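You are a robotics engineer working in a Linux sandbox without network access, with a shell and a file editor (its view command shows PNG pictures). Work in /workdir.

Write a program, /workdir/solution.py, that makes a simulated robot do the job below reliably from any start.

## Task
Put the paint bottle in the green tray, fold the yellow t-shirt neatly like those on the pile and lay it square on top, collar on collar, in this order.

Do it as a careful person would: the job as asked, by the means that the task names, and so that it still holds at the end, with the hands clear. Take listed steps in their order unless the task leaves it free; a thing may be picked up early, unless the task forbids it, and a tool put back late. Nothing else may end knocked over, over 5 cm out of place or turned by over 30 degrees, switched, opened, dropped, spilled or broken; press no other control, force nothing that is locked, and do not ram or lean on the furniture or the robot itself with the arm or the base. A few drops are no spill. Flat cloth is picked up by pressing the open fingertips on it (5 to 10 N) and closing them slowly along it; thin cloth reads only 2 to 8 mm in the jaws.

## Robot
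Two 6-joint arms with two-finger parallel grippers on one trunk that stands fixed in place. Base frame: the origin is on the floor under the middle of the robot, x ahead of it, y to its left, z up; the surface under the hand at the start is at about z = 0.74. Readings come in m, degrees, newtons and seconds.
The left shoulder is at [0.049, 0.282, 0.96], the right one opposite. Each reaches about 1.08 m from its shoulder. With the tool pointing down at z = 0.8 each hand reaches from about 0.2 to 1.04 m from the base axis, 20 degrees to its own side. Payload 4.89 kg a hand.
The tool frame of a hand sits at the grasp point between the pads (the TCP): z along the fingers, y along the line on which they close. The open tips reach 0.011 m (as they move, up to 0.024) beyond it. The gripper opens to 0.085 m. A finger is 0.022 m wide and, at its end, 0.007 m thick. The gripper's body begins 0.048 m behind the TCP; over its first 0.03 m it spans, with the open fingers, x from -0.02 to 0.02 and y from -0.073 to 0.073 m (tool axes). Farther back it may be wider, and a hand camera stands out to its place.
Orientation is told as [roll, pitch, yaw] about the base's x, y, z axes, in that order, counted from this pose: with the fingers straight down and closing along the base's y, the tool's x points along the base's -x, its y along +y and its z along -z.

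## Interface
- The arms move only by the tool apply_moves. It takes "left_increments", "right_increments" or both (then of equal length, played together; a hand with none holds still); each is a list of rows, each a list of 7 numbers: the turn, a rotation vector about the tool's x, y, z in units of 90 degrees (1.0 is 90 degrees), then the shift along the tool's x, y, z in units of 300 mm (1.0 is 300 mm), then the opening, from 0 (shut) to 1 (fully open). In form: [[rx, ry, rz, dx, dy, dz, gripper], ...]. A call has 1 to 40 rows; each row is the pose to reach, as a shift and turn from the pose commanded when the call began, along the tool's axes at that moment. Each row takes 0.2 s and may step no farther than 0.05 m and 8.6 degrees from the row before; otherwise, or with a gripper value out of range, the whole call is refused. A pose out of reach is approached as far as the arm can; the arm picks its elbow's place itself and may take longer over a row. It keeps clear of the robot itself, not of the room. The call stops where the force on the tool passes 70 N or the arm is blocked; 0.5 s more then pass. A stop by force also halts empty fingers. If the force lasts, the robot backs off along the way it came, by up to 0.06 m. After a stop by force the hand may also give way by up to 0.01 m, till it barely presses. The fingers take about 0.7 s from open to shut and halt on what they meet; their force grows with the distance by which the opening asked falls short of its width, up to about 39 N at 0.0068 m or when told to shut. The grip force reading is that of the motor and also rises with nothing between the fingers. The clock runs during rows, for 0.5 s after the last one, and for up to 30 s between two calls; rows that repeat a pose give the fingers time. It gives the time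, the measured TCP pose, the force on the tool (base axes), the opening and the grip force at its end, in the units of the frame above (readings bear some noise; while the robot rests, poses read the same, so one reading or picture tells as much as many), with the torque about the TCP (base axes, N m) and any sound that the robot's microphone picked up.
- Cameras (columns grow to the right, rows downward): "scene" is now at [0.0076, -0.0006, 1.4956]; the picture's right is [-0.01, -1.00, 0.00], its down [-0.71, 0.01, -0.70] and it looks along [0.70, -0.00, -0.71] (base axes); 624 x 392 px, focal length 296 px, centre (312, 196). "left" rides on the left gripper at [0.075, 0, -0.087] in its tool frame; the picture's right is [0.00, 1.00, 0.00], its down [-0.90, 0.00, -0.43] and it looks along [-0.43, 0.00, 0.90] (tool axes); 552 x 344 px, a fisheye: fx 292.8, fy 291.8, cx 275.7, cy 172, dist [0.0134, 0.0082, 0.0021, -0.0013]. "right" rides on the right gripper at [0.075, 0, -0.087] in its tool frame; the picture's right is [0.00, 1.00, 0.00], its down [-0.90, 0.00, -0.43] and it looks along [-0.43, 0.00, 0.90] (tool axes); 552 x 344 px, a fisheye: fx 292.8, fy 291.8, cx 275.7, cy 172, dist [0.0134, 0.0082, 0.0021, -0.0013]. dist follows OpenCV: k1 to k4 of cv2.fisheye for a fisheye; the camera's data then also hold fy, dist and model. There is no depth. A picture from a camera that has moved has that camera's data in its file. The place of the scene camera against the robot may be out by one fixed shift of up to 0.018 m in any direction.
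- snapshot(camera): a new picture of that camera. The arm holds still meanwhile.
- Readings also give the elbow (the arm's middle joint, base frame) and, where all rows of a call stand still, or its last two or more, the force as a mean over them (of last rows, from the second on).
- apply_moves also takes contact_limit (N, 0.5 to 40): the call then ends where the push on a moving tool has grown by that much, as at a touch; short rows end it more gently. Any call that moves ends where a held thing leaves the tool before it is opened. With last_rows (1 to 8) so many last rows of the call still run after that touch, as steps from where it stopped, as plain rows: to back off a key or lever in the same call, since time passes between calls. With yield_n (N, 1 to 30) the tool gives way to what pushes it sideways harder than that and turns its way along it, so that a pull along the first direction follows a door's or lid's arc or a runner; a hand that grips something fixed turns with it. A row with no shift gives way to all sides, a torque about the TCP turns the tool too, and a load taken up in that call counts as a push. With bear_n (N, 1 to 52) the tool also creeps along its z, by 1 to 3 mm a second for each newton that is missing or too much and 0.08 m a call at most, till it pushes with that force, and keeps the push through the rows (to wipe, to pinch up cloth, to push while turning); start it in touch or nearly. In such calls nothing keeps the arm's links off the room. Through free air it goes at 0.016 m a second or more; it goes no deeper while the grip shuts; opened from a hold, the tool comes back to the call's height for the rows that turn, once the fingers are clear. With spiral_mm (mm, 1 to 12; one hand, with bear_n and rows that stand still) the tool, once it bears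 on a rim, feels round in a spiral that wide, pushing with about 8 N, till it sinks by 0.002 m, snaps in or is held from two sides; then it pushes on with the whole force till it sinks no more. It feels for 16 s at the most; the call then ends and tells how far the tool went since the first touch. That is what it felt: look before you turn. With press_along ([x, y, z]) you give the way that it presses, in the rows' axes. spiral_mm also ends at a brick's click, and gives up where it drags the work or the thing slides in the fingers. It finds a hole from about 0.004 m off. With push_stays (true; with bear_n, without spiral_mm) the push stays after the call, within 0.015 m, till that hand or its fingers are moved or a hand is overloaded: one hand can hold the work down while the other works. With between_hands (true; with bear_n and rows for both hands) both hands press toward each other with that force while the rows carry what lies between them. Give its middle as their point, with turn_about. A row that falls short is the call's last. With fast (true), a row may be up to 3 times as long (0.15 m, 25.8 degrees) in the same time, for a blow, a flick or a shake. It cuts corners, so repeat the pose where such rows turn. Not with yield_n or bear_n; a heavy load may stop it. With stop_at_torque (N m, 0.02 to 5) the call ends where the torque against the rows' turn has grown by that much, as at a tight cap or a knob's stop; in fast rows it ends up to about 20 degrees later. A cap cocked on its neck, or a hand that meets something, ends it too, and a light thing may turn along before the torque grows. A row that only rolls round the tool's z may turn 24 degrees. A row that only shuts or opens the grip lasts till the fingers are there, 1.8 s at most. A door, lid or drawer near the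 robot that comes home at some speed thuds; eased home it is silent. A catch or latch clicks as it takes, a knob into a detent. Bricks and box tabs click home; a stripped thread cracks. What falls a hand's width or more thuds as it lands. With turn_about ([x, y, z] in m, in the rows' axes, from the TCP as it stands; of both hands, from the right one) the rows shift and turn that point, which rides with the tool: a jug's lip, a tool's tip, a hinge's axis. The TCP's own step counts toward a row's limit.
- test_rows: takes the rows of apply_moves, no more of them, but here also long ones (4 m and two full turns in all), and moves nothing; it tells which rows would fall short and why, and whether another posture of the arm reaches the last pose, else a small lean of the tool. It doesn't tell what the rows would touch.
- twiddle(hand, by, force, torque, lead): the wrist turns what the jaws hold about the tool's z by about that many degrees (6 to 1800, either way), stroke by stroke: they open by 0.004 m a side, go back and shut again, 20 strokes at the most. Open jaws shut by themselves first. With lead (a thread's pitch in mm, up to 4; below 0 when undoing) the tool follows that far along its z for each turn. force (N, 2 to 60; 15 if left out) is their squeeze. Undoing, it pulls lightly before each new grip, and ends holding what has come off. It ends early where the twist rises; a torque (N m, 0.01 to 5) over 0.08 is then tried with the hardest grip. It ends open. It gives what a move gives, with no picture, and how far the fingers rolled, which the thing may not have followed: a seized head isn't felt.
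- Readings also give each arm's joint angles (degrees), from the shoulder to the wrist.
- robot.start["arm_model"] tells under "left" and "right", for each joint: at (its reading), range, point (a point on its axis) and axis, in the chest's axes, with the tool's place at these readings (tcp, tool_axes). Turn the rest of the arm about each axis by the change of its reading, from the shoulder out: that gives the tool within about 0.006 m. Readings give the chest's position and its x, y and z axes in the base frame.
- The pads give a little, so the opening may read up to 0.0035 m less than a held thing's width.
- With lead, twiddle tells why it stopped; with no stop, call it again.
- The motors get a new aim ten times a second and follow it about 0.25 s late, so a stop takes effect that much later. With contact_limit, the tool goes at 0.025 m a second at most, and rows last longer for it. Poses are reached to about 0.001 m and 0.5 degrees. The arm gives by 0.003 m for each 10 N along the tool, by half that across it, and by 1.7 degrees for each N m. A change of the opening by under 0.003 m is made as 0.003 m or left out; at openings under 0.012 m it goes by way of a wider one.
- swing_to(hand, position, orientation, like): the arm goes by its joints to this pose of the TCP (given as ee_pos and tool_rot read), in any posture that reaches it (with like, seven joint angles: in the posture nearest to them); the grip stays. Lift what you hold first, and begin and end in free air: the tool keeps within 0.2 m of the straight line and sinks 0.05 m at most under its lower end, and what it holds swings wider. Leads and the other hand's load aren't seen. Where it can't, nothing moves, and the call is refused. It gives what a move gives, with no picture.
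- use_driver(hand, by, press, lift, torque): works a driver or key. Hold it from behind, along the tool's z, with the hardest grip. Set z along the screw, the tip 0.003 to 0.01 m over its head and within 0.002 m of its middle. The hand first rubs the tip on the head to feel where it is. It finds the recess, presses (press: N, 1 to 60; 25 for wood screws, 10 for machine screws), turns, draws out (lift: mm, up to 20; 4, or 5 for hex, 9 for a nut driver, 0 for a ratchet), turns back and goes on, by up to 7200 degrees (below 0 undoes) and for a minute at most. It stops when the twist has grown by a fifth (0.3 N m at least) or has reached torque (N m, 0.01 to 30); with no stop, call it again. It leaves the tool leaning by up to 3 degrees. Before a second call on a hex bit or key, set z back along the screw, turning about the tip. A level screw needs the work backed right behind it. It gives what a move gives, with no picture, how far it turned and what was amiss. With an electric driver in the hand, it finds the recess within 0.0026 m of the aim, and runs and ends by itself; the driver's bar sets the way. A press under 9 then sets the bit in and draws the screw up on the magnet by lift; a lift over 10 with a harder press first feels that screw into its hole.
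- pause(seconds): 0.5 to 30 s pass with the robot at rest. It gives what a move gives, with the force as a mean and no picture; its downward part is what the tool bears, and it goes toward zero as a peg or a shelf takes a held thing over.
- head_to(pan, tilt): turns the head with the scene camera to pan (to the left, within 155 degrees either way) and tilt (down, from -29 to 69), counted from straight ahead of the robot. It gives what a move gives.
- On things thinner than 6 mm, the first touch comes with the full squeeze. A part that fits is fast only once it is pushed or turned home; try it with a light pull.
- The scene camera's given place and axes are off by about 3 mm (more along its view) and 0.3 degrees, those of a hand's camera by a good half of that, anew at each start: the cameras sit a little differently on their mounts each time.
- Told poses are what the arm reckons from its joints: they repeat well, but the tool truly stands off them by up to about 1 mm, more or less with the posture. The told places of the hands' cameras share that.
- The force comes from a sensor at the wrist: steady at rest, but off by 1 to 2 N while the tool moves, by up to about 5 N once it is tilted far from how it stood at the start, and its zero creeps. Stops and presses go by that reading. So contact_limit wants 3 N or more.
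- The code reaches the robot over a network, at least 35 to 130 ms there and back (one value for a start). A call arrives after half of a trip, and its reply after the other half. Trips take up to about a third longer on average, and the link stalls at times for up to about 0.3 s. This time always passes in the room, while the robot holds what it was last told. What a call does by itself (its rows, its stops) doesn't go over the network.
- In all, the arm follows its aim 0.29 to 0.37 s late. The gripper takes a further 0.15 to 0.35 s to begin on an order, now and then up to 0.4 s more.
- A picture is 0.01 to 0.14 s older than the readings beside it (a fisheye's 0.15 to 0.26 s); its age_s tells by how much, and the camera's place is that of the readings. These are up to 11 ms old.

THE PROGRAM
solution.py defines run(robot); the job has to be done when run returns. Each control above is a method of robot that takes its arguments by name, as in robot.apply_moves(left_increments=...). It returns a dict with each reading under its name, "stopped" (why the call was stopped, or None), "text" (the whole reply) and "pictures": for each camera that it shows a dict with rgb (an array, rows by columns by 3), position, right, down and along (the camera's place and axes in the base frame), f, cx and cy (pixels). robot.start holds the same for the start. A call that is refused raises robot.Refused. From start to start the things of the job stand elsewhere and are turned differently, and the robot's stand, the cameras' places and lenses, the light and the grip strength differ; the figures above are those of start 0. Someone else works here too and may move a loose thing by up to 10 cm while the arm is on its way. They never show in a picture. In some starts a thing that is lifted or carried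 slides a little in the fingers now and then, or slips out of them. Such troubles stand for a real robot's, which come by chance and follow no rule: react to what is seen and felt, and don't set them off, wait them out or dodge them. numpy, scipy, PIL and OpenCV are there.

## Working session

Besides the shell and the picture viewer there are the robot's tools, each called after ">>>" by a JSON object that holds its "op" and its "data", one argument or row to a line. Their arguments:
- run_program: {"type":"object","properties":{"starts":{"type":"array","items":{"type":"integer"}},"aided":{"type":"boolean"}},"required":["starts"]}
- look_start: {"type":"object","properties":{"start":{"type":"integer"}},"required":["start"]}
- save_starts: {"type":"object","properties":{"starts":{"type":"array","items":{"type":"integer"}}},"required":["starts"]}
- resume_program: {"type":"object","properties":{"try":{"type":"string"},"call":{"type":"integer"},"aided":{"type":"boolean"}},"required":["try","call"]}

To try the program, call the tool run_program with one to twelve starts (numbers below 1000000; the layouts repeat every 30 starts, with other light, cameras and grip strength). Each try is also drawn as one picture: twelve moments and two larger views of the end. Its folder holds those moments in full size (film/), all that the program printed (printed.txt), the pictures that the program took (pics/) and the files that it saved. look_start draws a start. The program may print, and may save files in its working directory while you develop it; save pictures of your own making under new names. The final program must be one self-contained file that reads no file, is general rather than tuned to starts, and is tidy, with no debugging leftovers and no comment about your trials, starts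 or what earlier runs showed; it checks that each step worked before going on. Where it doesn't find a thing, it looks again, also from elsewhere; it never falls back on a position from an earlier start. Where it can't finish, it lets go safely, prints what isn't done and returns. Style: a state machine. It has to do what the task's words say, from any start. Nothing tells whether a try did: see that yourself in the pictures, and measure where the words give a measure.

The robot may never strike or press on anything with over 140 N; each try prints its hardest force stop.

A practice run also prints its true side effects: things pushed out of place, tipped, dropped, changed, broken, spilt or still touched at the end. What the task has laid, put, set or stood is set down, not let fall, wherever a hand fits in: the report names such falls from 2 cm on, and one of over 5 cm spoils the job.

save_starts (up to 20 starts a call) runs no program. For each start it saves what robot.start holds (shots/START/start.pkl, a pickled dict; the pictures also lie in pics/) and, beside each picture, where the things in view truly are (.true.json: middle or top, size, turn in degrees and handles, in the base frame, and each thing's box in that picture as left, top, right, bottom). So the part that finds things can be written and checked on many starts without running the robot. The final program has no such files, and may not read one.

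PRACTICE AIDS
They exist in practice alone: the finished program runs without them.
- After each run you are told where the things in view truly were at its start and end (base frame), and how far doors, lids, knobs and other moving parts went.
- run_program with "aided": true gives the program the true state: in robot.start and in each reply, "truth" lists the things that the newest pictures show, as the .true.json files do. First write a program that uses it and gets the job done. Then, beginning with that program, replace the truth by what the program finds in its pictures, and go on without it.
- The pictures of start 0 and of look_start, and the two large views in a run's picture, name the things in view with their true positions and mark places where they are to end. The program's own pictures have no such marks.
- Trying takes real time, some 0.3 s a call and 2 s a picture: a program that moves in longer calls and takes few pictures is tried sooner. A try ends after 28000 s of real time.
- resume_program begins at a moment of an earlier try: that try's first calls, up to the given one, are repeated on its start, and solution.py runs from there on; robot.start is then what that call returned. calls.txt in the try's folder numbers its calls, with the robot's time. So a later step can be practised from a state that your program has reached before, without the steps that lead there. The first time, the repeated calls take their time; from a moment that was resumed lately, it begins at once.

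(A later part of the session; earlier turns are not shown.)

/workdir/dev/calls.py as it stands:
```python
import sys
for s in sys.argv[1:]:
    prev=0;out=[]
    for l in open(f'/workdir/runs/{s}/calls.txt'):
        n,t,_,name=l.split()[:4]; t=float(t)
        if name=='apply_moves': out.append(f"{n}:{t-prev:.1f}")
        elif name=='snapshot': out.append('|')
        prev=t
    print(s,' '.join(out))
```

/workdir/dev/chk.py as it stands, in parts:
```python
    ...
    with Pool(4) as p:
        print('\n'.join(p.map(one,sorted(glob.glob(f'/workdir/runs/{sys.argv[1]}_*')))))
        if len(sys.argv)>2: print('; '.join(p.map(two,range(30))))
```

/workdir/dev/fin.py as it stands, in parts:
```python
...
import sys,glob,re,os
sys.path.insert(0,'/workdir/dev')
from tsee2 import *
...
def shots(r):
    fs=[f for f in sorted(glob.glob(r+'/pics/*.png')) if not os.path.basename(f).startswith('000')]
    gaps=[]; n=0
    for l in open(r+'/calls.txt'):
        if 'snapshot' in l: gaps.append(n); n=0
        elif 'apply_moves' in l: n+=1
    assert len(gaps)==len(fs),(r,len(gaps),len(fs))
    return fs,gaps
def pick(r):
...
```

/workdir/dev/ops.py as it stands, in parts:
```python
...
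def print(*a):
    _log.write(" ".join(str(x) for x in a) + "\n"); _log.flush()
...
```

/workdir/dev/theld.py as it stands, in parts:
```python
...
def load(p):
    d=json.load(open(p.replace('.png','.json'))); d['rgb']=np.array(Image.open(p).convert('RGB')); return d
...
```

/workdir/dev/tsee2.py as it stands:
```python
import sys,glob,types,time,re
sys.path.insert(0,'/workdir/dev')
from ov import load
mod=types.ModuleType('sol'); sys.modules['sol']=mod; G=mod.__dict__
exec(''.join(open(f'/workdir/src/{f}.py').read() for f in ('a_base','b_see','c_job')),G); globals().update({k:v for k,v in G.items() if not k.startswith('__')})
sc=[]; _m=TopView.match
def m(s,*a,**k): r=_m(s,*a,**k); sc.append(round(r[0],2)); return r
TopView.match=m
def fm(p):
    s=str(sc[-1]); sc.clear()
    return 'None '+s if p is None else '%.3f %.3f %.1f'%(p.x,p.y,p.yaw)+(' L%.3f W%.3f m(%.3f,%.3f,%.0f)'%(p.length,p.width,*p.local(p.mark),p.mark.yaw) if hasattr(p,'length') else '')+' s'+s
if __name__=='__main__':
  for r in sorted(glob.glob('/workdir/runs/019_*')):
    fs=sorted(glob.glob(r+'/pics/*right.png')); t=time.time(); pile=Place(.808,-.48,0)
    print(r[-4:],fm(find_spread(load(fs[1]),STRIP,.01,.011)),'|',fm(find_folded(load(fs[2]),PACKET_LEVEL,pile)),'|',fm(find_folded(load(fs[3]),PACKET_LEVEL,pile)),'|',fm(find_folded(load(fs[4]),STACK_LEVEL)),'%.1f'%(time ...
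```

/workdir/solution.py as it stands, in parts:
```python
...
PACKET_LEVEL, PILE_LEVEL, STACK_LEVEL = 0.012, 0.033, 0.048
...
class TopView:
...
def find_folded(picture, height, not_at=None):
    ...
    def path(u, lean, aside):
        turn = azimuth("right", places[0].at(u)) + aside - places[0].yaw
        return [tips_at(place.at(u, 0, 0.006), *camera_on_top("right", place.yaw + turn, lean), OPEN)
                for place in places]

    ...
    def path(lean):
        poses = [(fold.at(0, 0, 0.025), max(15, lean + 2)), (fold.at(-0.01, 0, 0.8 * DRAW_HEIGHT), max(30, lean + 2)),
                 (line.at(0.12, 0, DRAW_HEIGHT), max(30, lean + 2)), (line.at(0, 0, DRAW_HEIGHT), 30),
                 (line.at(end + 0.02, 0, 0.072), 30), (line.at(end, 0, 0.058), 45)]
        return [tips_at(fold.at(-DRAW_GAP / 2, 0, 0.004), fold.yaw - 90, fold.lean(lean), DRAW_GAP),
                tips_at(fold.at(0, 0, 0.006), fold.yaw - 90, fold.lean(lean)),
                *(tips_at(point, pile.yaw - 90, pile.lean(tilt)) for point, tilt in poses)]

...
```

```bash
cd /workdir; python3 dev/fin.py 040 st0 st; python3 dev/calls.py 040_start3225 040_start3228 | cut -c1-700
```

```text
3222 L12 pk0(176,166) berth(223,3,3)(177,161) strokes 1 | st0 (191,167) mk(-34,2,1) over[fold,collar,R,L](12,2,4,2) | st (187,171) mk(-33,-1,0) over[fold,collar,R,L](8,1,6,2)
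3223 L13 pk0(178,175) berth(209,7,0)(182,170) strokes 3 | st0 (194,179) mk(-24,2,3) over[fold,collar,R,L](10,7,4,12) | st (190,174) mk(-26,-2,1) over[fold,collar,R,L](8,4,6,4)
3224 L14 pk0(178,166) berth(224,7,1)(185,160) strokes 4 | st0 (187,168) mk(-28,10,5) over[fold,collar,R,L](9,5,-6,12) | st (184,167) mk(-29,1,2) over[fold,collar,R,L](7,3,2,2)
3225 L15 pk0(180,164) berth(222,3,2)(186,162) strokes 2 | st0 (193,170) mk(-23,-1,-4) over[fold,collar,R,L](4,15,12,-4) | st (188,170) mk(-24,-2,2) over[fold,collar,R,L](1,10,8,0)
3226 L16 pk0(176,162) berth(207,3,1)(180,158) strokes 1 | st0 (187,165) mk(-34,4,2) over[fold,collar,R,L](11,-3,-4,6) | st (185,166) mk(-33,5,2) over[fold,collar,R,L](10,-4,-4,8)
3227 L17 pk0(172,173) berth(226,4,2)(182,164) strokes 2 | st0 (192,177) mk(-39,-4,-6) over[fold,collar,R,L](22,-1,16,-4) | st (188,174) mk(-28,-1,0) over[fold,collar,R,L](5,4,4,6)
3228 L18 pk0(175,161) berth(223,3,0)(184,153) strokes 4 | st0 (191,168) mk(-23,-4,-5) over[fold,collar,R,L](4,10,6,-2) | st (186,157) mk(-24,-1,1) over[fold,collar,R,L](2,6,-6,0)
3229 L19 pk0(183,162) berth(224,4,0)(184,161) strokes 2 | st0 (194,169) mk(-24,3,1) over[fold,collar,R,L](10,5,-4,10) | st (191,162) mk(-25,2,1) over[fold,collar,R,L](8,3,0,0)
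3230 L20 pk0(176,167) berth(224,2,0)(182,163) strokes 4 | st0 (190,171) mk(-27,9,9) over[fold,collar,R,L](10,10,-6,16) | st (187,171) mk(-28,-1,2) over[fold,collar,R,L](5,6,4,4)
3231 L21 pk0(174,158) berth(223,4,1)(179,154) strokes 2 | st0 (187,166) mk(-37,7,5) over[fold,collar,R,L](13,-1,-6,10) | st (185,165) mk(-31,6,4) over[fold,collar,R,L](7,2,-4,6)
3232 L22 pk0(180,161) berth(224,3,2)(185,157) strokes 2 | st0 (189,175) mk(-25,-3,-8) over[fold,collar,R,L](7,11,21,-4) | st (185,169) mk(-26,1,0) over[fold,collar,R,L](4,6,8,0)
3233 L23 pk0(170,174) berth(224,2,1)(180,164) strokes 2 | st0 (187,179) mk(-28,0,-2) over[fold,collar,R,L](6,3,10,6) | st (184,181) mk(-26,-1,1) over[fold,collar,R,L](1,4,12,6)
040_start3225 1:7.5 | 4:4.1 | 7:7.9 | 10:7.7 | 13:2.5 | 16:5.3 17:2.2 18:1.2 19:1.9 20:1.4 21:8.1 | 24:7.7 | 27:2.7 | 30:5.2 31:2.2 32:1.1 33:0.9 34:3.8 35:3.7 | 38:3.8 39:3.7 40:2.3 41:7.5 | 44:1.9 | 47:7.3 | 50:9.1 51:1.1 52:1.5 53:1.4 54:9.1 55:7.7 56:2.3 57:9.5 58:1.7 | 61:9.1 62:5.5 63:1.7 64:1.3 65:8.5 66:4.0 67:2.3 68:8.7 69:5.6 | 72:3.2 | 75:3.3 | 78:2.6 79:1.3 80:1.3 81:6.9 82:1.8 83:1.8 | 86:2.4 87:1.3 88:1.4 89:3.7 90:1.7 91:2.1 | 94:2.7 | 97:2.7 | 100:4.0 101:1.3 102:1.3 103:2.3 104:6.0 105:2.3 106:4.0 | 109:6.0 110:1.4 111:1.4 112:1.4 113:1.5 114:5.7 | 117:7.0 118:1.3 119:1.3 120:2.5 121:1.5 122:5.8 | 125:8.1 | 128:1.9 | 131:4.2
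040_start3228 1:7.5 | 4:4.4 | 7:8.3 | 10:2.7 | 13:7.9 | 16:2.5 | 19:5.3 20:1.3 21:1.1 22:1.0 23:2.9 24:2.9 25:2.9 | 28:4.1 29:3.8 30:2.3 31:8.5 | 34:1.9 | 37:7.5 | 40:9.7 41:1.0 42:1.5 43:1.3 44:9.3 45:8.8 46:3.3 47:9.4 48:1.7 | 51:9.2 52:6.0 53:1.7 54:1.3 55:3.7 56:3.9 57:2.4 58:9.3 59:5.6 | 62:3.2 | 65:3.2 | 68:2.7 69:1.3 70:1.3 71:5.7 72:1.7 73:1.8 | 76:2.4 77:1.3 78:1.3 79:4.1 80:1.8 81:2.3 | 84:2.8 | 87:2.8 | 90:4.2 91:1.3 92:1.4 93:2.3 94:5.9 95:2.3 96:4.2 | 99:6.2 100:1.3 101:1.3 102:1.3 103:1.6 104:5.9 | 107:6.3 108:1.3 109:1.3 110:1.3 111:1.5 112:5.9 | 115:6.3 116:1.3 117:1.3 118:1.1 119:1.5 120:5.9 | 123:6.4 124:1.3 125:1.3 126:2.3 127:1.6 128:5.9 | 131:8.2 | 134:1.9 | 137:4.6
```

View /workdir/pics/o.png

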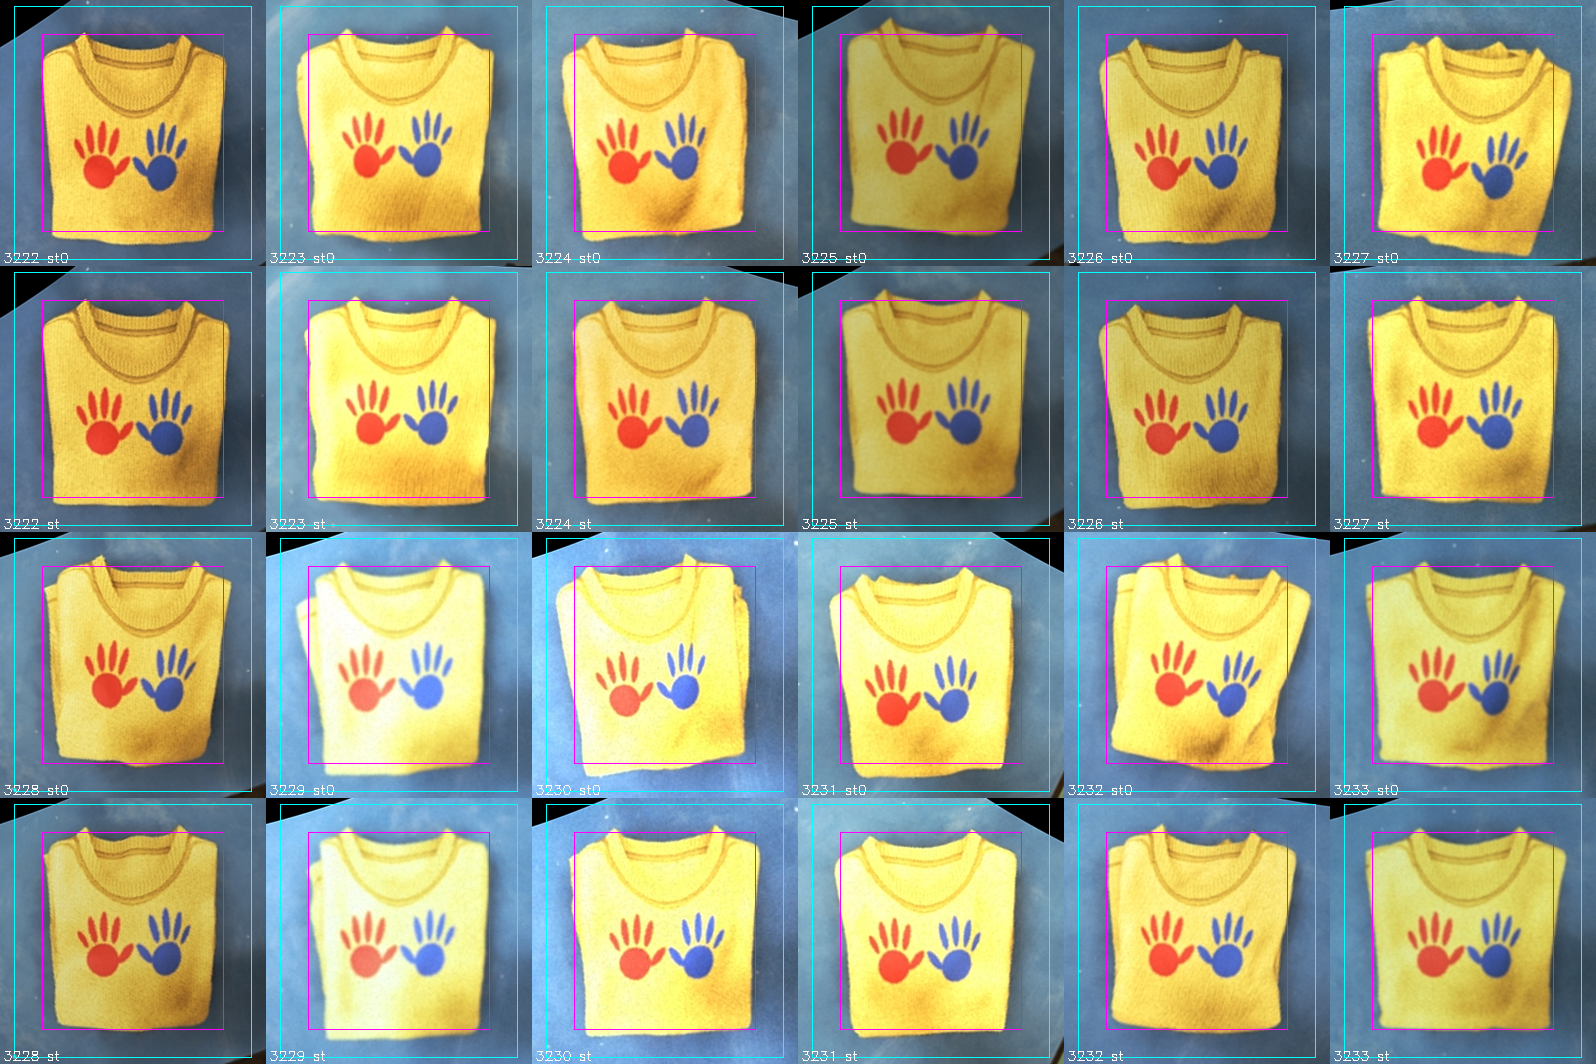

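```bash
cd /workdir; cat > dev/trig.py <<'E'
import sys; sys.path.insert(0,'/workdir/dev')
from fin import *
for r in sorted(glob.glob(f'/workdir/runs/{sys.argv[1]}_*')):
    P=pick(r); fs,g=shots(r); a,b=(find_folded(load(P[k]),STACK_LEVEL) for k in ('st1','st'))
    print(r[-4:],'moves',g[fs.index(P['st'])],'crease %.3f -> %.3f  W %.0f -> %.0f'%(a.crease,b.crease,a.width*1e3,b.width*1e3))
E
python3 dev/trig.py 040; cmp solution.py dev/final_040.py && echo same
```

```text
3222 moves 6 crease 0.050 -> 0.024  W 167 -> 171
3223 moves 6 crease 0.002 -> 0.002  W 172 -> 174
3224 moves 6 crease 0.004 -> 0.015  W 167 -> 167
3225 moves 6 crease 0.010 -> 0.005  W 169 -> 170
3226 moves 6 crease 0.000 -> 0.001  W 165 -> 166
3227 moves 6 crease 0.006 -> 0.009  W 173 -> 174
3228 moves 6 crease 0.028 -> 0.016  W 157 -> 157
3229 moves 6 crease 0.005 -> 0.004  W 162 -> 162
3230 moves 6 crease 0.007 -> 0.006  W 171 -> 171
3231 moves 6 crease 0.044 -> 0.029  W 165 -> 165
3232 moves 6 crease 0.022 -> 0.019  W 170 -> 169
3233 moves 6 crease 0.033 -> 0.028  W 179 -> 181
same
```

>>> {"op": "run_program", "data": {
  "starts": [3234,3235,3236,3237,3238,3239,3240,3242,3245,3249,3250,3251],
  "aided": false
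}}

```text
start 3234: the program ran to its end; ended at 321 s after 121 calls; force stops 0; side effects: none; picture: runs/041_start3234/film.png
truly, at the start (base frame, m): paint bottle middle [0.673, -0.325, 0.79], turned -59.0 degrees; green tray inside top [0.766, 0.169, 0.744], turned -64.0 degrees; yellow t-shirt middle [0.799, -0.125, 0.742], its own corners (two of the hem, then the upper outer ends) [[0.616, 0.01, 0.742], [0.617, -0.259, 0.745], [0.886, -0.334, 0.743], [0.886, 0.084, 0.743]], the middle of its top edge [0.96, -0.125, 0.742], 100% lying open; green tray middle [0.766, 0.169, 0.75], turned -64.0 degrees; folded yellow t-shirt middle [0.81, -0.517, 0.77], turned -94.0 degrees
truly, at the end (base frame, m): paint bottle middle [0.767, 0.171, 0.794], turned -17.0 degrees; green tray inside top [0.766, 0.169, 0.744], turned -64.0 degrees; yellow t-shirt middle [0.793, -0.514, 0.792], its own corners (two of the hem, then the upper outer ends) [[0.876, -0.495, 0.79], [0.856, -0.567, 0.791], [0.837, -0.484, 0.794], [0.832, -0.547, 0.794]], the middle of its top edge [0.88, -0.526, 0.782], 28% lying open; paint pot strip middle [0.76, 0.6, 0.748], turned -12.0 degrees; folded yellow t-shirt middle [0.81, -0.517, 0.77], turned -94.0 degrees; folded yellow t-shirt middle [0.806, -0.518, 0.75], turned -97.0 degrees
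Trying again: stopped in row 2 (right hand): the held thing left the tool; the commanded pose is now the measured one
Done.

start 3235: the program ran to its end; ended at 386 s after 141 calls; force stops 0; side effects: none; picture: runs/041_start3235/film.png
truly, at the start (base frame, m): paint bottle middle [0.647, -0.166, 0.79], turned -68.0 degrees; green tray inside top [0.706, 0.28, 0.744], turned -77.0 degrees; yellow t-shirt middle [0.799, 0.025, 0.742], its own corners (two of the hem, then the upper outer ends) [[0.617, 0.16, 0.742], [0.616, -0.11, 0.745], [0.886, -0.185, 0.743], [0.887, 0.234, 0.743]], the middle of its top edge [0.96, 0.025, 0.742], 100% lying open; green tray middle [0.706, 0.28, 0.75], turned -77.0 degrees; folded yellow t-shirt middle [0.788, -0.341, 0.77], turned -94.0 degrees; folded yellow t-shirt middle [0.784, -0.342, 0.75], turned -97.0 degrees
truly, at the end (base frame, m): paint bottle middle [0.706, 0.283, 0.794], turned -40.0 degrees; green tray inside top [0.706, 0.28, 0.744], turned -77.0 degrees; yellow t-shirt middle [0.776, -0.335, 0.792], its own corners (two of the hem, then the upper outer ends) [[0.857, -0.313, 0.79], [0.845, -0.391, 0.792], [0.816, -0.3, 0.797], [0.806, -0.383, 0.79]], the middle of its top edge [0.866, -0.334, 0.783], 28% lying open; folded yellow t-shirt middle [0.788, -0.341, 0.77], turned -94.0 degrees; green tray middle [0.706, 0.28, 0.75], turned -77.0 degrees; folded yellow t-shirt middle [0.784, -0.342, 0.75], turned -97.0 degrees; paint pot strip middle [0.76, 0.75, 0.748], turned -12.0 degrees; long wall middle [0.633, -0.83, 0.762], turned 90.0 degrees; long wall middle [0.685, -0.83, 0.762], turned -90.0 degrees
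Trying again: the cloth is not in the fingers
Done.

start 3236: the program ran to its end; ended at 305 s after 116 calls; force stops 0; side effects: none; picture: runs/041_start3236/film.png
truly, at the start (base frame, m): paint bottle middle [0.756, -0.221, 0.79], turned -65.0 degrees; green tray inside top [0.683, 0.19, 0.744], turned -84.0 degrees; yellow t-shirt middle [0.799, -0.025, 0.742], its own corners (two of the hem, then the upper outer ends) [[0.616, 0.11, 0.742], [0.617, -0.159, 0.745], [0.886, -0.234, 0.743], [0.886, 0.184, 0.743]], the middle of its top edge [0.96, -0.025, 0.742], 100% lying open; green tray middle [0.683, 0.19, 0.75], turned -84.0 degrees; folded yellow t-shirt middle [0.761, -0.448, 0.77], turned -96.0 degrees; folded yellow t-shirt middle [0.757, -0.45, 0.75], turned -98.0 degrees; paint pot strip middle [0.76, 0.7, 0.748], turned -12.0 degrees
truly, at the end (base frame, m): paint bottle middle [0.684, 0.193, 0.794], turned -34.0 degrees; green tray inside top [0.683, 0.19, 0.744], turned -84.0 degrees; yellow t-shirt middle [0.755, -0.446, 0.792], its own corners (two of the hem, then the upper outer ends) [[0.842, -0.416, 0.787], [0.823, -0.486, 0.791], [0.795, -0.411, 0.794], [0.793, -0.476, 0.794]], the middle of its top edge [0.843, -0.459, 0.786], 28% lying open; folded yellow t-shirt middle [0.761, -0.448, 0.77], turned -95.0 degrees; folded yellow t-shirt middle [0.757, -0.45, 0.75], turned -98.0 degrees; paint pot strip middle [0.76, 0.7, 0.748], turned -12.0 degrees; green tray middle [0.683, 0.19, 0.75], turned -84.0 degrees
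Done.

start 3237: the program ran to its end; ended at 354 s after 146 calls; force stops 0; side effects: none; picture: runs/041_start3237/film.png
truly, at the start (base frame, m): paint bottle middle [0.784, -0.308, 0.79], turned -72.0 degrees; green tray inside top [0.744, 0.088, 0.744], turned -75.0 degrees; yellow t-shirt middle [0.848, -0.125, 0.742], its own corners (two of the hem, then the upper outer ends) [[0.666, 0.009, 0.742], [0.666, -0.26, 0.745], [0.936, -0.335, 0.743], [0.936, 0.084, 0.743]], the middle of its top edge [1.009, -0.125, 0.742], 100% lying open; green tray middle [0.744, 0.088, 0.75], turned -75.0 degrees
truly, at the end (base frame, m): paint bottle middle [0.746, 0.09, 0.794], turned -43.0 degrees; green tray inside top [0.744, 0.088, 0.744], turned -75.0 degrees; yellow t-shirt middle [0.887, -0.486, 0.792], its own corners (two of the hem, then the upper outer ends) [[0.977, -0.45, 0.791], [0.958, -0.524, 0.79], [0.927, -0.45, 0.794], [0.927, -0.501, 0.79]], the middle of its top edge [0.967, -0.5, 0.793], 27% lying open; paint pot strip middle [0.81, 0.6, 0.748], turned -12.0 degrees; folded yellow t-shirt middle [0.903, -0.486, 0.77], turned -93.0 degrees; folded yellow t-shirt middle [0.897, -0.486, 0.75], turned -96.0 degrees
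Done.

start 3238: the program ran to its end; ended at 307 s after 115 calls; force stops 0; side effects: none; picture: runs/041_start3238/film.png
truly, at the start (base frame, m): paint bottle middle [0.641, -0.298, 0.79], turned -82.0 degrees; green tray inside top [0.734, 0.217, 0.744], turned -92.0 degrees; yellow t-shirt middle [0.799, -0.075, 0.742], its own corners (two of the hem, then the upper outer ends) [[0.616, 0.06, 0.742], [0.617, -0.209, 0.745], [0.886, -0.284, 0.743], [0.886, 0.134, 0.743]], the middle of its top edge [0.96, -0.075, 0.742], 100% lying open; folded yellow t-shirt middle [0.819, -0.439, 0.77], turned -66.0 degrees; folded yellow t-shirt middle [0.814, -0.432, 0.75], turned -68.0 degrees; green tray middle [0.734, 0.217, 0.75], turned -92.0 degrees
truly, at the end (base frame, m): paint bottle middle [0.733, 0.222, 0.794], turned -46.0 degrees; green tray inside top [0.734, 0.217, 0.744], turned -92.0 degrees; yellow t-shirt middle [0.816, -0.438, 0.792], its own corners (two of the hem, then the upper outer ends) [[0.871, -0.37, 0.789], [0.902, -0.474, 0.793], [0.831, -0.384, 0.794], [0.855, -0.444, 0.788]], the middle of its top edge [0.897, -0.408, 0.785], 29% lying open; folded yellow t-shirt middle [0.817, -0.441, 0.77], turned -66.0 degrees; paint pot strip middle [0.76, 0.65, 0.748], turned -12.0 degrees; folded yellow t-shirt middle [0.814, -0.433, 0.75], turned -68.0 degrees; green tray middle [0.734, 0.217, 0.75], turned -92.0 degrees
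Done.

start 3239: the program ran to its end; ended at 320 s after 119 calls; force stops 0; side effects: none; picture: runs/041_start3239/film.png
truly, at the start (base frame, m): paint bottle middle [0.76, -0.303, 0.79], turned -108.0 degrees; green tray inside top [0.76, 0.129, 0.744], turned -87.0 degrees; yellow t-shirt middle [0.849, -0.125, 0.742], its own corners (two of the hem, then the upper outer ends) [[0.666, 0.01, 0.742], [0.667, -0.259, 0.745], [0.936, -0.334, 0.743], [0.936, 0.084, 0.743]], the middle of its top edge [1.01, -0.125, 0.742], 100% lying open; green tray middle [0.76, 0.129, 0.75], turned -87.0 degrees; folded yellow t-shirt middle [0.803, -0.526, 0.77], turned -126.0 degrees; folded yellow t-shirt middle [0.801, -0.518, 0.75], turned -128.0 degrees
truly, at the end (base frame, m): paint bottle middle [0.76, 0.132, 0.794], turned -77.0 degrees; green tray inside top [0.76, 0.129, 0.744], turned -87.0 degrees; yellow t-shirt middle [0.793, -0.516, 0.792], its own corners (two of the hem, then the upper outer ends) [[0.879, -0.53, 0.788], [0.836, -0.588, 0.789], [0.847, -0.501, 0.794], [0.799, -0.556, 0.791]], the middle of its top edge [0.86, -0.57, 0.784], 28% lying open; folded yellow t-shirt middle [0.8, -0.529, 0.77], turned -128.0 degrees; folded yellow t-shirt middle [0.799, -0.52, 0.75], turned -130.0 degrees; paint pot strip middle [0.81, 0.6, 0.748], turned -12.0 degrees
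Done.

start 3240: the program ran to its end; ended at 343 s after 132 calls; force stops 0; side effects: none; picture: runs/041_start3240/film.png
truly, at the start (base frame, m): paint bottle middle [0.759, -0.298, 0.79], turned -88.0 degrees; green tray inside top [0.759, 0.193, 0.744], turned -81.0 degrees; yellow t-shirt middle [0.799, -0.075, 0.742], its own corners (two of the hem, then the upper outer ends) [[0.616, 0.06, 0.742], [0.617, -0.209, 0.745], [0.886, -0.284, 0.743], [0.886, 0.134, 0.743]], the middle of its top edge [0.96, -0.075, 0.742], 100% lying open; green tray middle [0.759, 0.193, 0.75], turned -81.0 degrees; folded yellow t-shirt middle [0.785, -0.473, 0.77], turned -68.0 degrees; folded yellow t-shirt middle [0.78, -0.466, 0.75], turned -71.0 degrees
truly, at the end (base frame, m): paint bottle middle [0.766, 0.205, 0.794], turned 154.0 degrees; green tray inside top [0.759, 0.193, 0.744], turned -81.0 degrees; yellow t-shirt middle [0.779, -0.475, 0.792], its own corners (two of the hem, then the upper outer ends) [[0.84, -0.421, 0.79], [0.851, -0.478, 0.792], [0.814, -0.428, 0.794], [0.822, -0.498, 0.791]], the middle of its top edge [0.862, -0.449, 0.782], 28% lying open; folded yellow t-shirt middle [0.783, -0.471, 0.77], turned -67.0 degrees; folded yellow t-shirt middle [0.779, -0.464, 0.75], turned -70.0 degrees; paint pot strip middle [0.76, 0.65, 0.748], turned -12.0 degrees
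Trying again: stopped in row 2 (right hand): the held thing left the tool; the commanded pose is now the measured one
Done.

start 3242: the program ran to its end; ended at 304 s after 115 calls; force stops 0; side effects: none; picture: runs/041_start3242/film.png
truly, at the start (base frame, m): paint bottle middle [0.867, -0.293, 0.79], turned -91.0 degrees; green tray inside top [0.799, 0.205, 0.744], turned -95.0 degrees; yellow t-shirt middle [0.849, -0.075, 0.742], its own corners (two of the hem, then the upper outer ends) [[0.666, 0.059, 0.742], [0.666, -0.21, 0.745], [0.936, -0.285, 0.743], [0.937, 0.134, 0.743]], the middle of its top edge [1.01, -0.075, 0.742], 100% lying open; green tray middle [0.799, 0.205, 0.75], turned -95.0 degrees; folded yellow t-shirt middle [0.779, -0.481, 0.77], turned -88.0 degrees; folded yellow t-shirt middle [0.776, -0.478, 0.75], turned -90.0 degrees
truly, at the end (base frame, m): paint bottle middle [0.8, 0.208, 0.794], turned -59.0 degrees; green tray inside top [0.799, 0.205, 0.744], turned -95.0 degrees; yellow t-shirt middle [0.771, -0.482, 0.792], its own corners (two of the hem, then the upper outer ends) [[0.856, -0.453, 0.791], [0.839, -0.519, 0.79], [0.806, -0.443, 0.796], [0.806, -0.521, 0.79]], the middle of its top edge [0.86, -0.479, 0.785], 27% lying open; folded yellow t-shirt middle [0.777, -0.48, 0.77], turned -88.0 degrees; folded yellow t-shirt middle [0.775, -0.476, 0.75], turned -90.0 degrees; paint pot strip middle [0.81, 0.65, 0.748], turned -12.0 degrees
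Done.

start 3245: the program ran to its end; ended at 304 s after 115 calls; force stops 0; side effects: none; picture: runs/041_start3245/film.png
truly, at the start (base frame, m): paint bottle middle [0.809, -0.27, 0.79], turned -75.0 degrees; green tray inside top [0.81, 0.201, 0.744], turned -117.0 degrees; yellow t-shirt middle [0.899, -0.075, 0.742], its own corners (two of the hem, then the upper outer ends) [[0.716, 0.059, 0.742], [0.716, -0.21, 0.745], [0.986, -0.285, 0.743], [0.987, 0.134, 0.743]], the middle of its top edge [1.06, -0.075, 0.742], 100% lying open; green tray middle [0.81, 0.201, 0.75], turned -117.0 degrees; folded yellow t-shirt middle [0.822, -0.492, 0.77], turned -89.0 degrees; folded yellow t-shirt middle [0.818, -0.489, 0.75], turned -91.0 degrees
truly, at the end (base frame, m): paint bottle middle [0.812, 0.205, 0.794], turned -48.0 degrees; green tray inside top [0.81, 0.201, 0.744], turned -117.0 degrees; yellow t-shirt middle [0.809, -0.496, 0.793], its own corners (two of the hem, then the upper outer ends) [[0.897, -0.468, 0.79], [0.871, -0.544, 0.79], [0.847, -0.459, 0.795], [0.843, -0.521, 0.787]], the middle of its top edge [0.897, -0.497, 0.782], 27% lying open; folded yellow t-shirt middle [0.821, -0.491, 0.77], turned -88.0 degrees; folded yellow t-shirt middle [0.818, -0.488, 0.75], turned -91.0 degrees; paint pot strip middle [0.86, 0.65, 0.748], turned -12.0 degrees
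Done.

start 3249: the program ran to its end; ended at 272 s after 105 calls; force stops 0; side effects: none; picture: runs/041_start3249/film.png
truly, at the start (base frame, m): paint bottle middle [0.742, -0.162, 0.79], turned -79.0 degrees; green tray inside top [0.726, 0.25, 0.744], turned -88.0 degrees; yellow t-shirt middle [0.849, 0.025, 0.742], its own corners (two of the hem, then the upper outer ends) [[0.667, 0.159, 0.742], [0.666, -0.11, 0.745], [0.936, -0.185, 0.743], [0.937, 0.234, 0.743]], the middle of its top edge [1.01, 0.025, 0.742], 100% lying open; green tray middle [0.726, 0.25, 0.75], turned -88.0 degrees; long wall middle [0.683, -0.83, 0.762], turned 90.0 degrees
truly, at the end (base frame, m): paint bottle middle [0.725, 0.251, 0.794], turned -51.0 degrees; green tray inside top [0.726, 0.25, 0.744], turned -88.0 degrees; yellow t-shirt middle [0.809, -0.388, 0.792], its own corners (two of the hem, then the upper outer ends) [[0.899, -0.351, 0.791], [0.877, -0.432, 0.789], [0.854, -0.42, 0.791], [0.836, -0.432, 0.791]], the middle of its top edge [0.88, -0.443, 0.791], 31% lying open; folded yellow t-shirt middle [0.814, -0.375, 0.77], turned -100.0 degrees; folded yellow t-shirt middle [0.811, -0.379, 0.75], turned -103.0 degrees; green tray middle [0.726, 0.25, 0.75], turned -88.0 degrees; paint pot strip middle [0.81, 0.75, 0.748], turned -12.0 degrees
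Giving up: the t-shirt does not lie square on the pile
Not done: lay the t-shirt square on the pile

start 3250: the program ran to its end; ended at 321 s after 120 calls; force stops 0; side effects: none; picture: runs/041_start3250/film.png
truly, at the start (base frame, m): paint bottle middle [0.688, -0.32, 0.79], turned -109.0 degrees; green tray inside top [0.739, 0.147, 0.744], turned -95.0 degrees; yellow t-shirt middle [0.848, -0.125, 0.742], its own corners (two of the hem, then the upper outer ends) [[0.666, 0.009, 0.742], [0.666, -0.26, 0.745], [0.936, -0.335, 0.743], [0.936, 0.084, 0.743]], the middle of its top edge [1.009, -0.125, 0.742], 100% lying open; folded yellow t-shirt middle [0.857, -0.515, 0.77], turned -113.0 degrees; folded yellow t-shirt middle [0.854, -0.515, 0.75], turned -116.0 degrees; green tray middle [0.739, 0.147, 0.75], turned -95.0 degrees
truly, at the end (base frame, m): paint bottle middle [0.738, 0.149, 0.794], turned -75.0 degrees; green tray inside top [0.739, 0.147, 0.744], turned -95.0 degrees; yellow t-shirt middle [0.849, -0.512, 0.791], its own corners (two of the hem, then the upper outer ends) [[0.946, -0.503, 0.786], [0.902, -0.576, 0.789], [0.901, -0.502, 0.792], [0.861, -0.561, 0.79]], the middle of its top edge [0.931, -0.542, 0.784], 29% lying open; paint pot strip middle [0.81, 0.6, 0.748], turned -12.0 degrees; folded yellow t-shirt middle [0.854, -0.518, 0.77], turned -115.0 degrees; folded yellow t-shirt middle [0.852, -0.516, 0.75], turned -117.0 degrees
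Done.

start 3251: the program ran to its end; ended at 353 s after 126 calls; force stops 0; side effects: none; picture: runs/041_start3251/film.png
truly, at the start (base frame, m): paint bottle middle [0.7, -0.205, 0.79], turned -59.0 degrees; green tray inside top [0.706, 0.276, 0.744], turned -70.0 degrees; yellow t-shirt middle [0.799, 0.025, 0.742], its own corners (two of the hem, then the upper outer ends) [[0.617, 0.16, 0.742], [0.616, -0.11, 0.745], [0.886, -0.185, 0.743], [0.887, 0.234, 0.743]], the middle of its top edge [0.96, 0.025, 0.742], 100% lying open; green tray middle [0.706, 0.276, 0.75], turned -70.0 degrees; folded yellow t-shirt middle [0.737, -0.387, 0.77], turned -92.0 degrees; folded yellow t-shirt middle [0.733, -0.387, 0.75], turned -94.0 degrees
truly, at the end (base frame, m): paint bottle middle [0.707, 0.278, 0.794], turned -27.0 degrees; green tray inside top [0.706, 0.276, 0.744], turned -70.0 degrees; yellow t-shirt middle [0.728, -0.387, 0.791], its own corners (two of the hem, then the upper outer ends) [[0.823, -0.327, 0.786], [0.799, -0.443, 0.79], [0.764, -0.362, 0.791], [0.774, -0.419, 0.786]], the middle of its top edge [0.812, -0.397, 0.786], 30% lying open; folded yellow t-shirt middle [0.736, -0.389, 0.77], turned -93.0 degrees; folded yellow t-shirt middle [0.733, -0.388, 0.75], turned -95.0 degrees; green tray middle [0.706, 0.276, 0.75], turned -70.0 degrees; paint pot strip middle [0.76, 0.75, 0.748], turned -12.0 degrees; long wall middle [0.633, -0.83, 0.762], turned 90.0 degrees; long wall middle [0.685, -0.83, 0.762], turned -90.0 degrees
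Done.
```

```bash
cd /workdir; python3 dev/fin.py 041 st0 st; python3 dev/calls.py 041_start3249 041_start3235 041_start3240 | cut -c1-800; python3 dev/trig.py 041
```

```text
3234 L24 pk0(181,163) berth(223,2,1)(185,159) strokes 1 | st0 (193,169) mk(-29,4,-1) over[fold,collar,R,L](17,0,8,-2) | st (189,168) mk(-29,4,-2) over[fold,collar,R,L](14,-1,6,0)
3235 L25 pk0(182,162) berth(226,3,1)(183,159) strokes 4 | st0 (194,171) mk(-34,11,3) over[fold,collar,R,L](14,6,-4,14) | st (192,169) mk(-29,7,3) over[fold,collar,R,L](11,7,-2,8)
3236 L26 pk0(184,174) berth(224,5,1)(188,169) strokes 2 | st0 (196,182) mk(-23,-2,-8) over[fold,collar,R,L](6,12,12,8) | st (190,172) mk(-22,1,1) over[fold,collar,R,L](3,8,0,8)
3237 L27 pk0(173,165) berth(206,3,-3)(179,158) strokes 6 | st0 (184,185) mk(-26,-13,-9) over[fold,collar,R,L](9,4,28,-6) | st (182,164) mk(-25,-1,2) over[fold,collar,R,L](2,2,0,2)
3238 L28 pk0(170,164) berth(222,3,1)(184,159) strokes 2 | st0 (195,178) mk(-18,1,3) over[fold,collar,R,L](2,14,10,4) | st (191,180) mk(-20,2,3) over[fold,collar,R,L](2,11,12,6)
3239 L29 pk0(176,159) berth(225,6,1)(184,158) strokes 3 | st0 (188,168) mk(-38,4,5) over[fold,collar,R,L](16,-3,-8,10) | st (183,166) mk(-30,1,4) over[fold,collar,R,L](9,0,0,2)
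3240 L0 pk0(179,164) berth(223,6,0)(188,158) strokes 2 | st0 (191,165) mk(-23,-2,-3) over[fold,collar,R,L](7,11,10,-6) | st (188,163) mk(-24,1,1) over[fold,collar,R,L](5,6,4,-2)
3242 L2 pk0(178,168) berth(222,6,1)(189,158) strokes 2 | st0 (193,165) mk(-19,-3,0) over[fold,collar,R,L](4,12,4,-4) | st (189,165) mk(-23,3,1) over[fold,collar,R,L](5,7,2,0)
3245 L5 pk0(179,160) berth(222,5,2)(186,151) strokes 2 | st0 (194,177) mk(-27,-3,-11) over[fold,collar,R,L](16,8,23,-4) | st (189,166) mk(-27,0,-1) over[fold,collar,R,L](10,6,8,-4)
3249 L9 pk0(176,164) berth(224,0,0)(180,157) strokes 1 | st0 (190,171) mk(-29,3,-3) over[fold,collar,R,L](7,3,2,6) | st (186,205) mk(-19,-24,-14) over[fold,collar,R,L](-2,14,34,6)
3250 L10 pk0(162,169) berth(224,2,0)(180,164) strokes 3 | st0 (188,172) mk(-27,11,8) over[fold,collar,R,L](7,9,-6,16) | st (189,173) mk(-27,1,4) over[fold,collar,R,L](5,9,6,4)
3251 L11 pk0(175,179) berth(222,2,2)(179,177) strokes 4 | st0 (188,190) mk(-33,1,-3) over[fold,collar,R,L](10,2,16,12) | st (184,181) mk(-29,5,-1) over[fold,collar,R,L](7,3,8,8)
041_start3249 1:7.5 | 4:8.6 | 7:7.7 | 10:2.7 | 13:5.2 14:2.1 15:1.1 16:1.0 17:3.5 18:3.5 | 21:3.9 22:3.7 23:2.1 24:8.5 | 27:1.8 | 30:7.4 | 33:9.6 34:1.5 35:1.3 36:7.9 37:7.9 38:2.4 39:8.7 40:0.9 | 43:9.7 44:5.2 45:1.7 46:1.3 47:11.3 48:3.9 49:2.3 50:9.4 51:5.3 | 54:3.4 | 57:3.4 | 60:2.4 61:1.3 62:1.3 63:5.7 64:1.7 65:1.7 | 68:2.4 69:1.3 70:1.3 71:3.9 72:1.7 73:2.1 | 76:2.8 | 79:2.8 | 82:4.4 83:1.3 84:1.3 85:2.3 86:5.9 87:2.3 88:4.1 | 91:6.3 92:1.4 93:1.3 94:2.3 95:1.5 96:2.1 97:1.3 98:1.3 99:2.1 100:1.5 101:6.0 | 104:1.8 105:0.9
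041_start3235 1:7.6 | 4:8.9 | 7:7.9 | 10:2.6 | 13:5.4 14:1.6 15:1.3 16:1.0 17:3.1 18:3.1 19:3.0 | 22:4.2 23:3.8 24:2.6 25:8.7 | 28:2.0 | 31:7.3 | 34:8.6 35:1.7 36:1.4 37:9.6 38:7.9 39:2.4 40:8.8 | 43:9.2 44:3.6 45:1.8 46:1.0 47:1.0 48:1.9 49:2.4 50:1.1 51:8.9 52:4.2 | 55:9.2 56:5.0 57:3.1 58:1.5 59:10.0 60:4.0 61:2.4 62:8.9 63:5.2 | 66:3.5 | 69:3.5 | 72:2.5 73:1.5 74:1.4 75:6.1 76:1.8 77:2.0 | 80:2.5 81:1.4 82:1.5 83:3.8 84:1.8 85:2.3 | 88:2.9 | 91:2.9 | 94:4.5 95:1.5 96:1.4 97:2.4 98:6.0 99:2.5 100:4.4 | 103:6.7 104:1.4 105:1.5 106:1.2 107:1.7 108:6.2 | 111:6.7 112:1.5 113:1.4 114:1.2 115:1.7 116:6.2 | 119:6.8 120:1.4 121:1.4 122:1.3 123:1.6 124:6.2 | 127:6.7 128:1.5 129:1.4 130:2.6 131:1.7 132:6.2 | 135:8.2 | 138:2.0 | 141:4.8
041_start3240 1:7.2 | 4:8.4 | 7:8.1 | 10:2.7 | 13:5.2 14:2.0 15:1.2 16:1.7 17:1.2 18:8.3 | 21:7.8 | 24:1.9 | 27:6.6 | 30:5.2 31:2.4 32:1.1 33:5.8 34:3.1 35:3.0 36:3.1 | 39:4.0 40:3.6 41:2.2 42:8.1 | 45:1.9 | 48:7.2 | 51:9.2 52:1.0 53:1.5 54:1.2 55:3.7 56:7.7 57:2.2 58:8.7 59:1.4 | 62:9.6 63:5.3 64:2.5 65:1.3 66:11.0 67:3.9 68:2.2 69:8.7 70:5.3 | 73:3.4 | 76:3.5 | 79:2.3 80:1.3 81:1.2 82:4.3 83:1.6 84:2.5 | 87:2.4 88:1.2 89:1.2 90:3.9 91:1.6 92:2.1 | 95:2.8 | 98:2.8 | 101:4.9 102:1.3 103:1.2 104:2.3 105:5.7 106:2.2 107:5.1 | 110:7.3 111:1.3 112:1.2 113:1.3 114:1.4 115:7.1 | 118:7.5 119:1.2 120:1.3 121:2.4 122:1.5 123:7.1 | 126:8.2 | 129:1.8 | 132:4.6
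3234 moves 6 crease 0.004 -> 0.005  W 169 -> 168
3235 moves 6 crease 0.035 -> 0.035  W 170 -> 169
3236 moves 6 crease 0.029 -> 0.028  W 172 -> 172
3237 moves 6 crease 0.027 -> 0.005  W 162 -> 164
3238 moves 6 crease 0.004 -> 0.005  W 180 -> 180
3239 moves 6 crease 0.004 -> 0.006  W 166 -> 166
3240 moves 6 crease 0.013 -> 0.010  W 164 -> 163
3242 moves 6 crease 0.010 -> 0.005  W 167 -> 165
3245 moves 6 crease 0.013 -> 0.003  W 163 -> 166
3249 moves 11 crease 0.115 -> 0.008  W 171 -> 205
3250 moves 6 crease 0.004 -> 0.010  W 173 -> 173
3251 moves 6 crease 0.009 -> 0.000  W 179 -> 181
```

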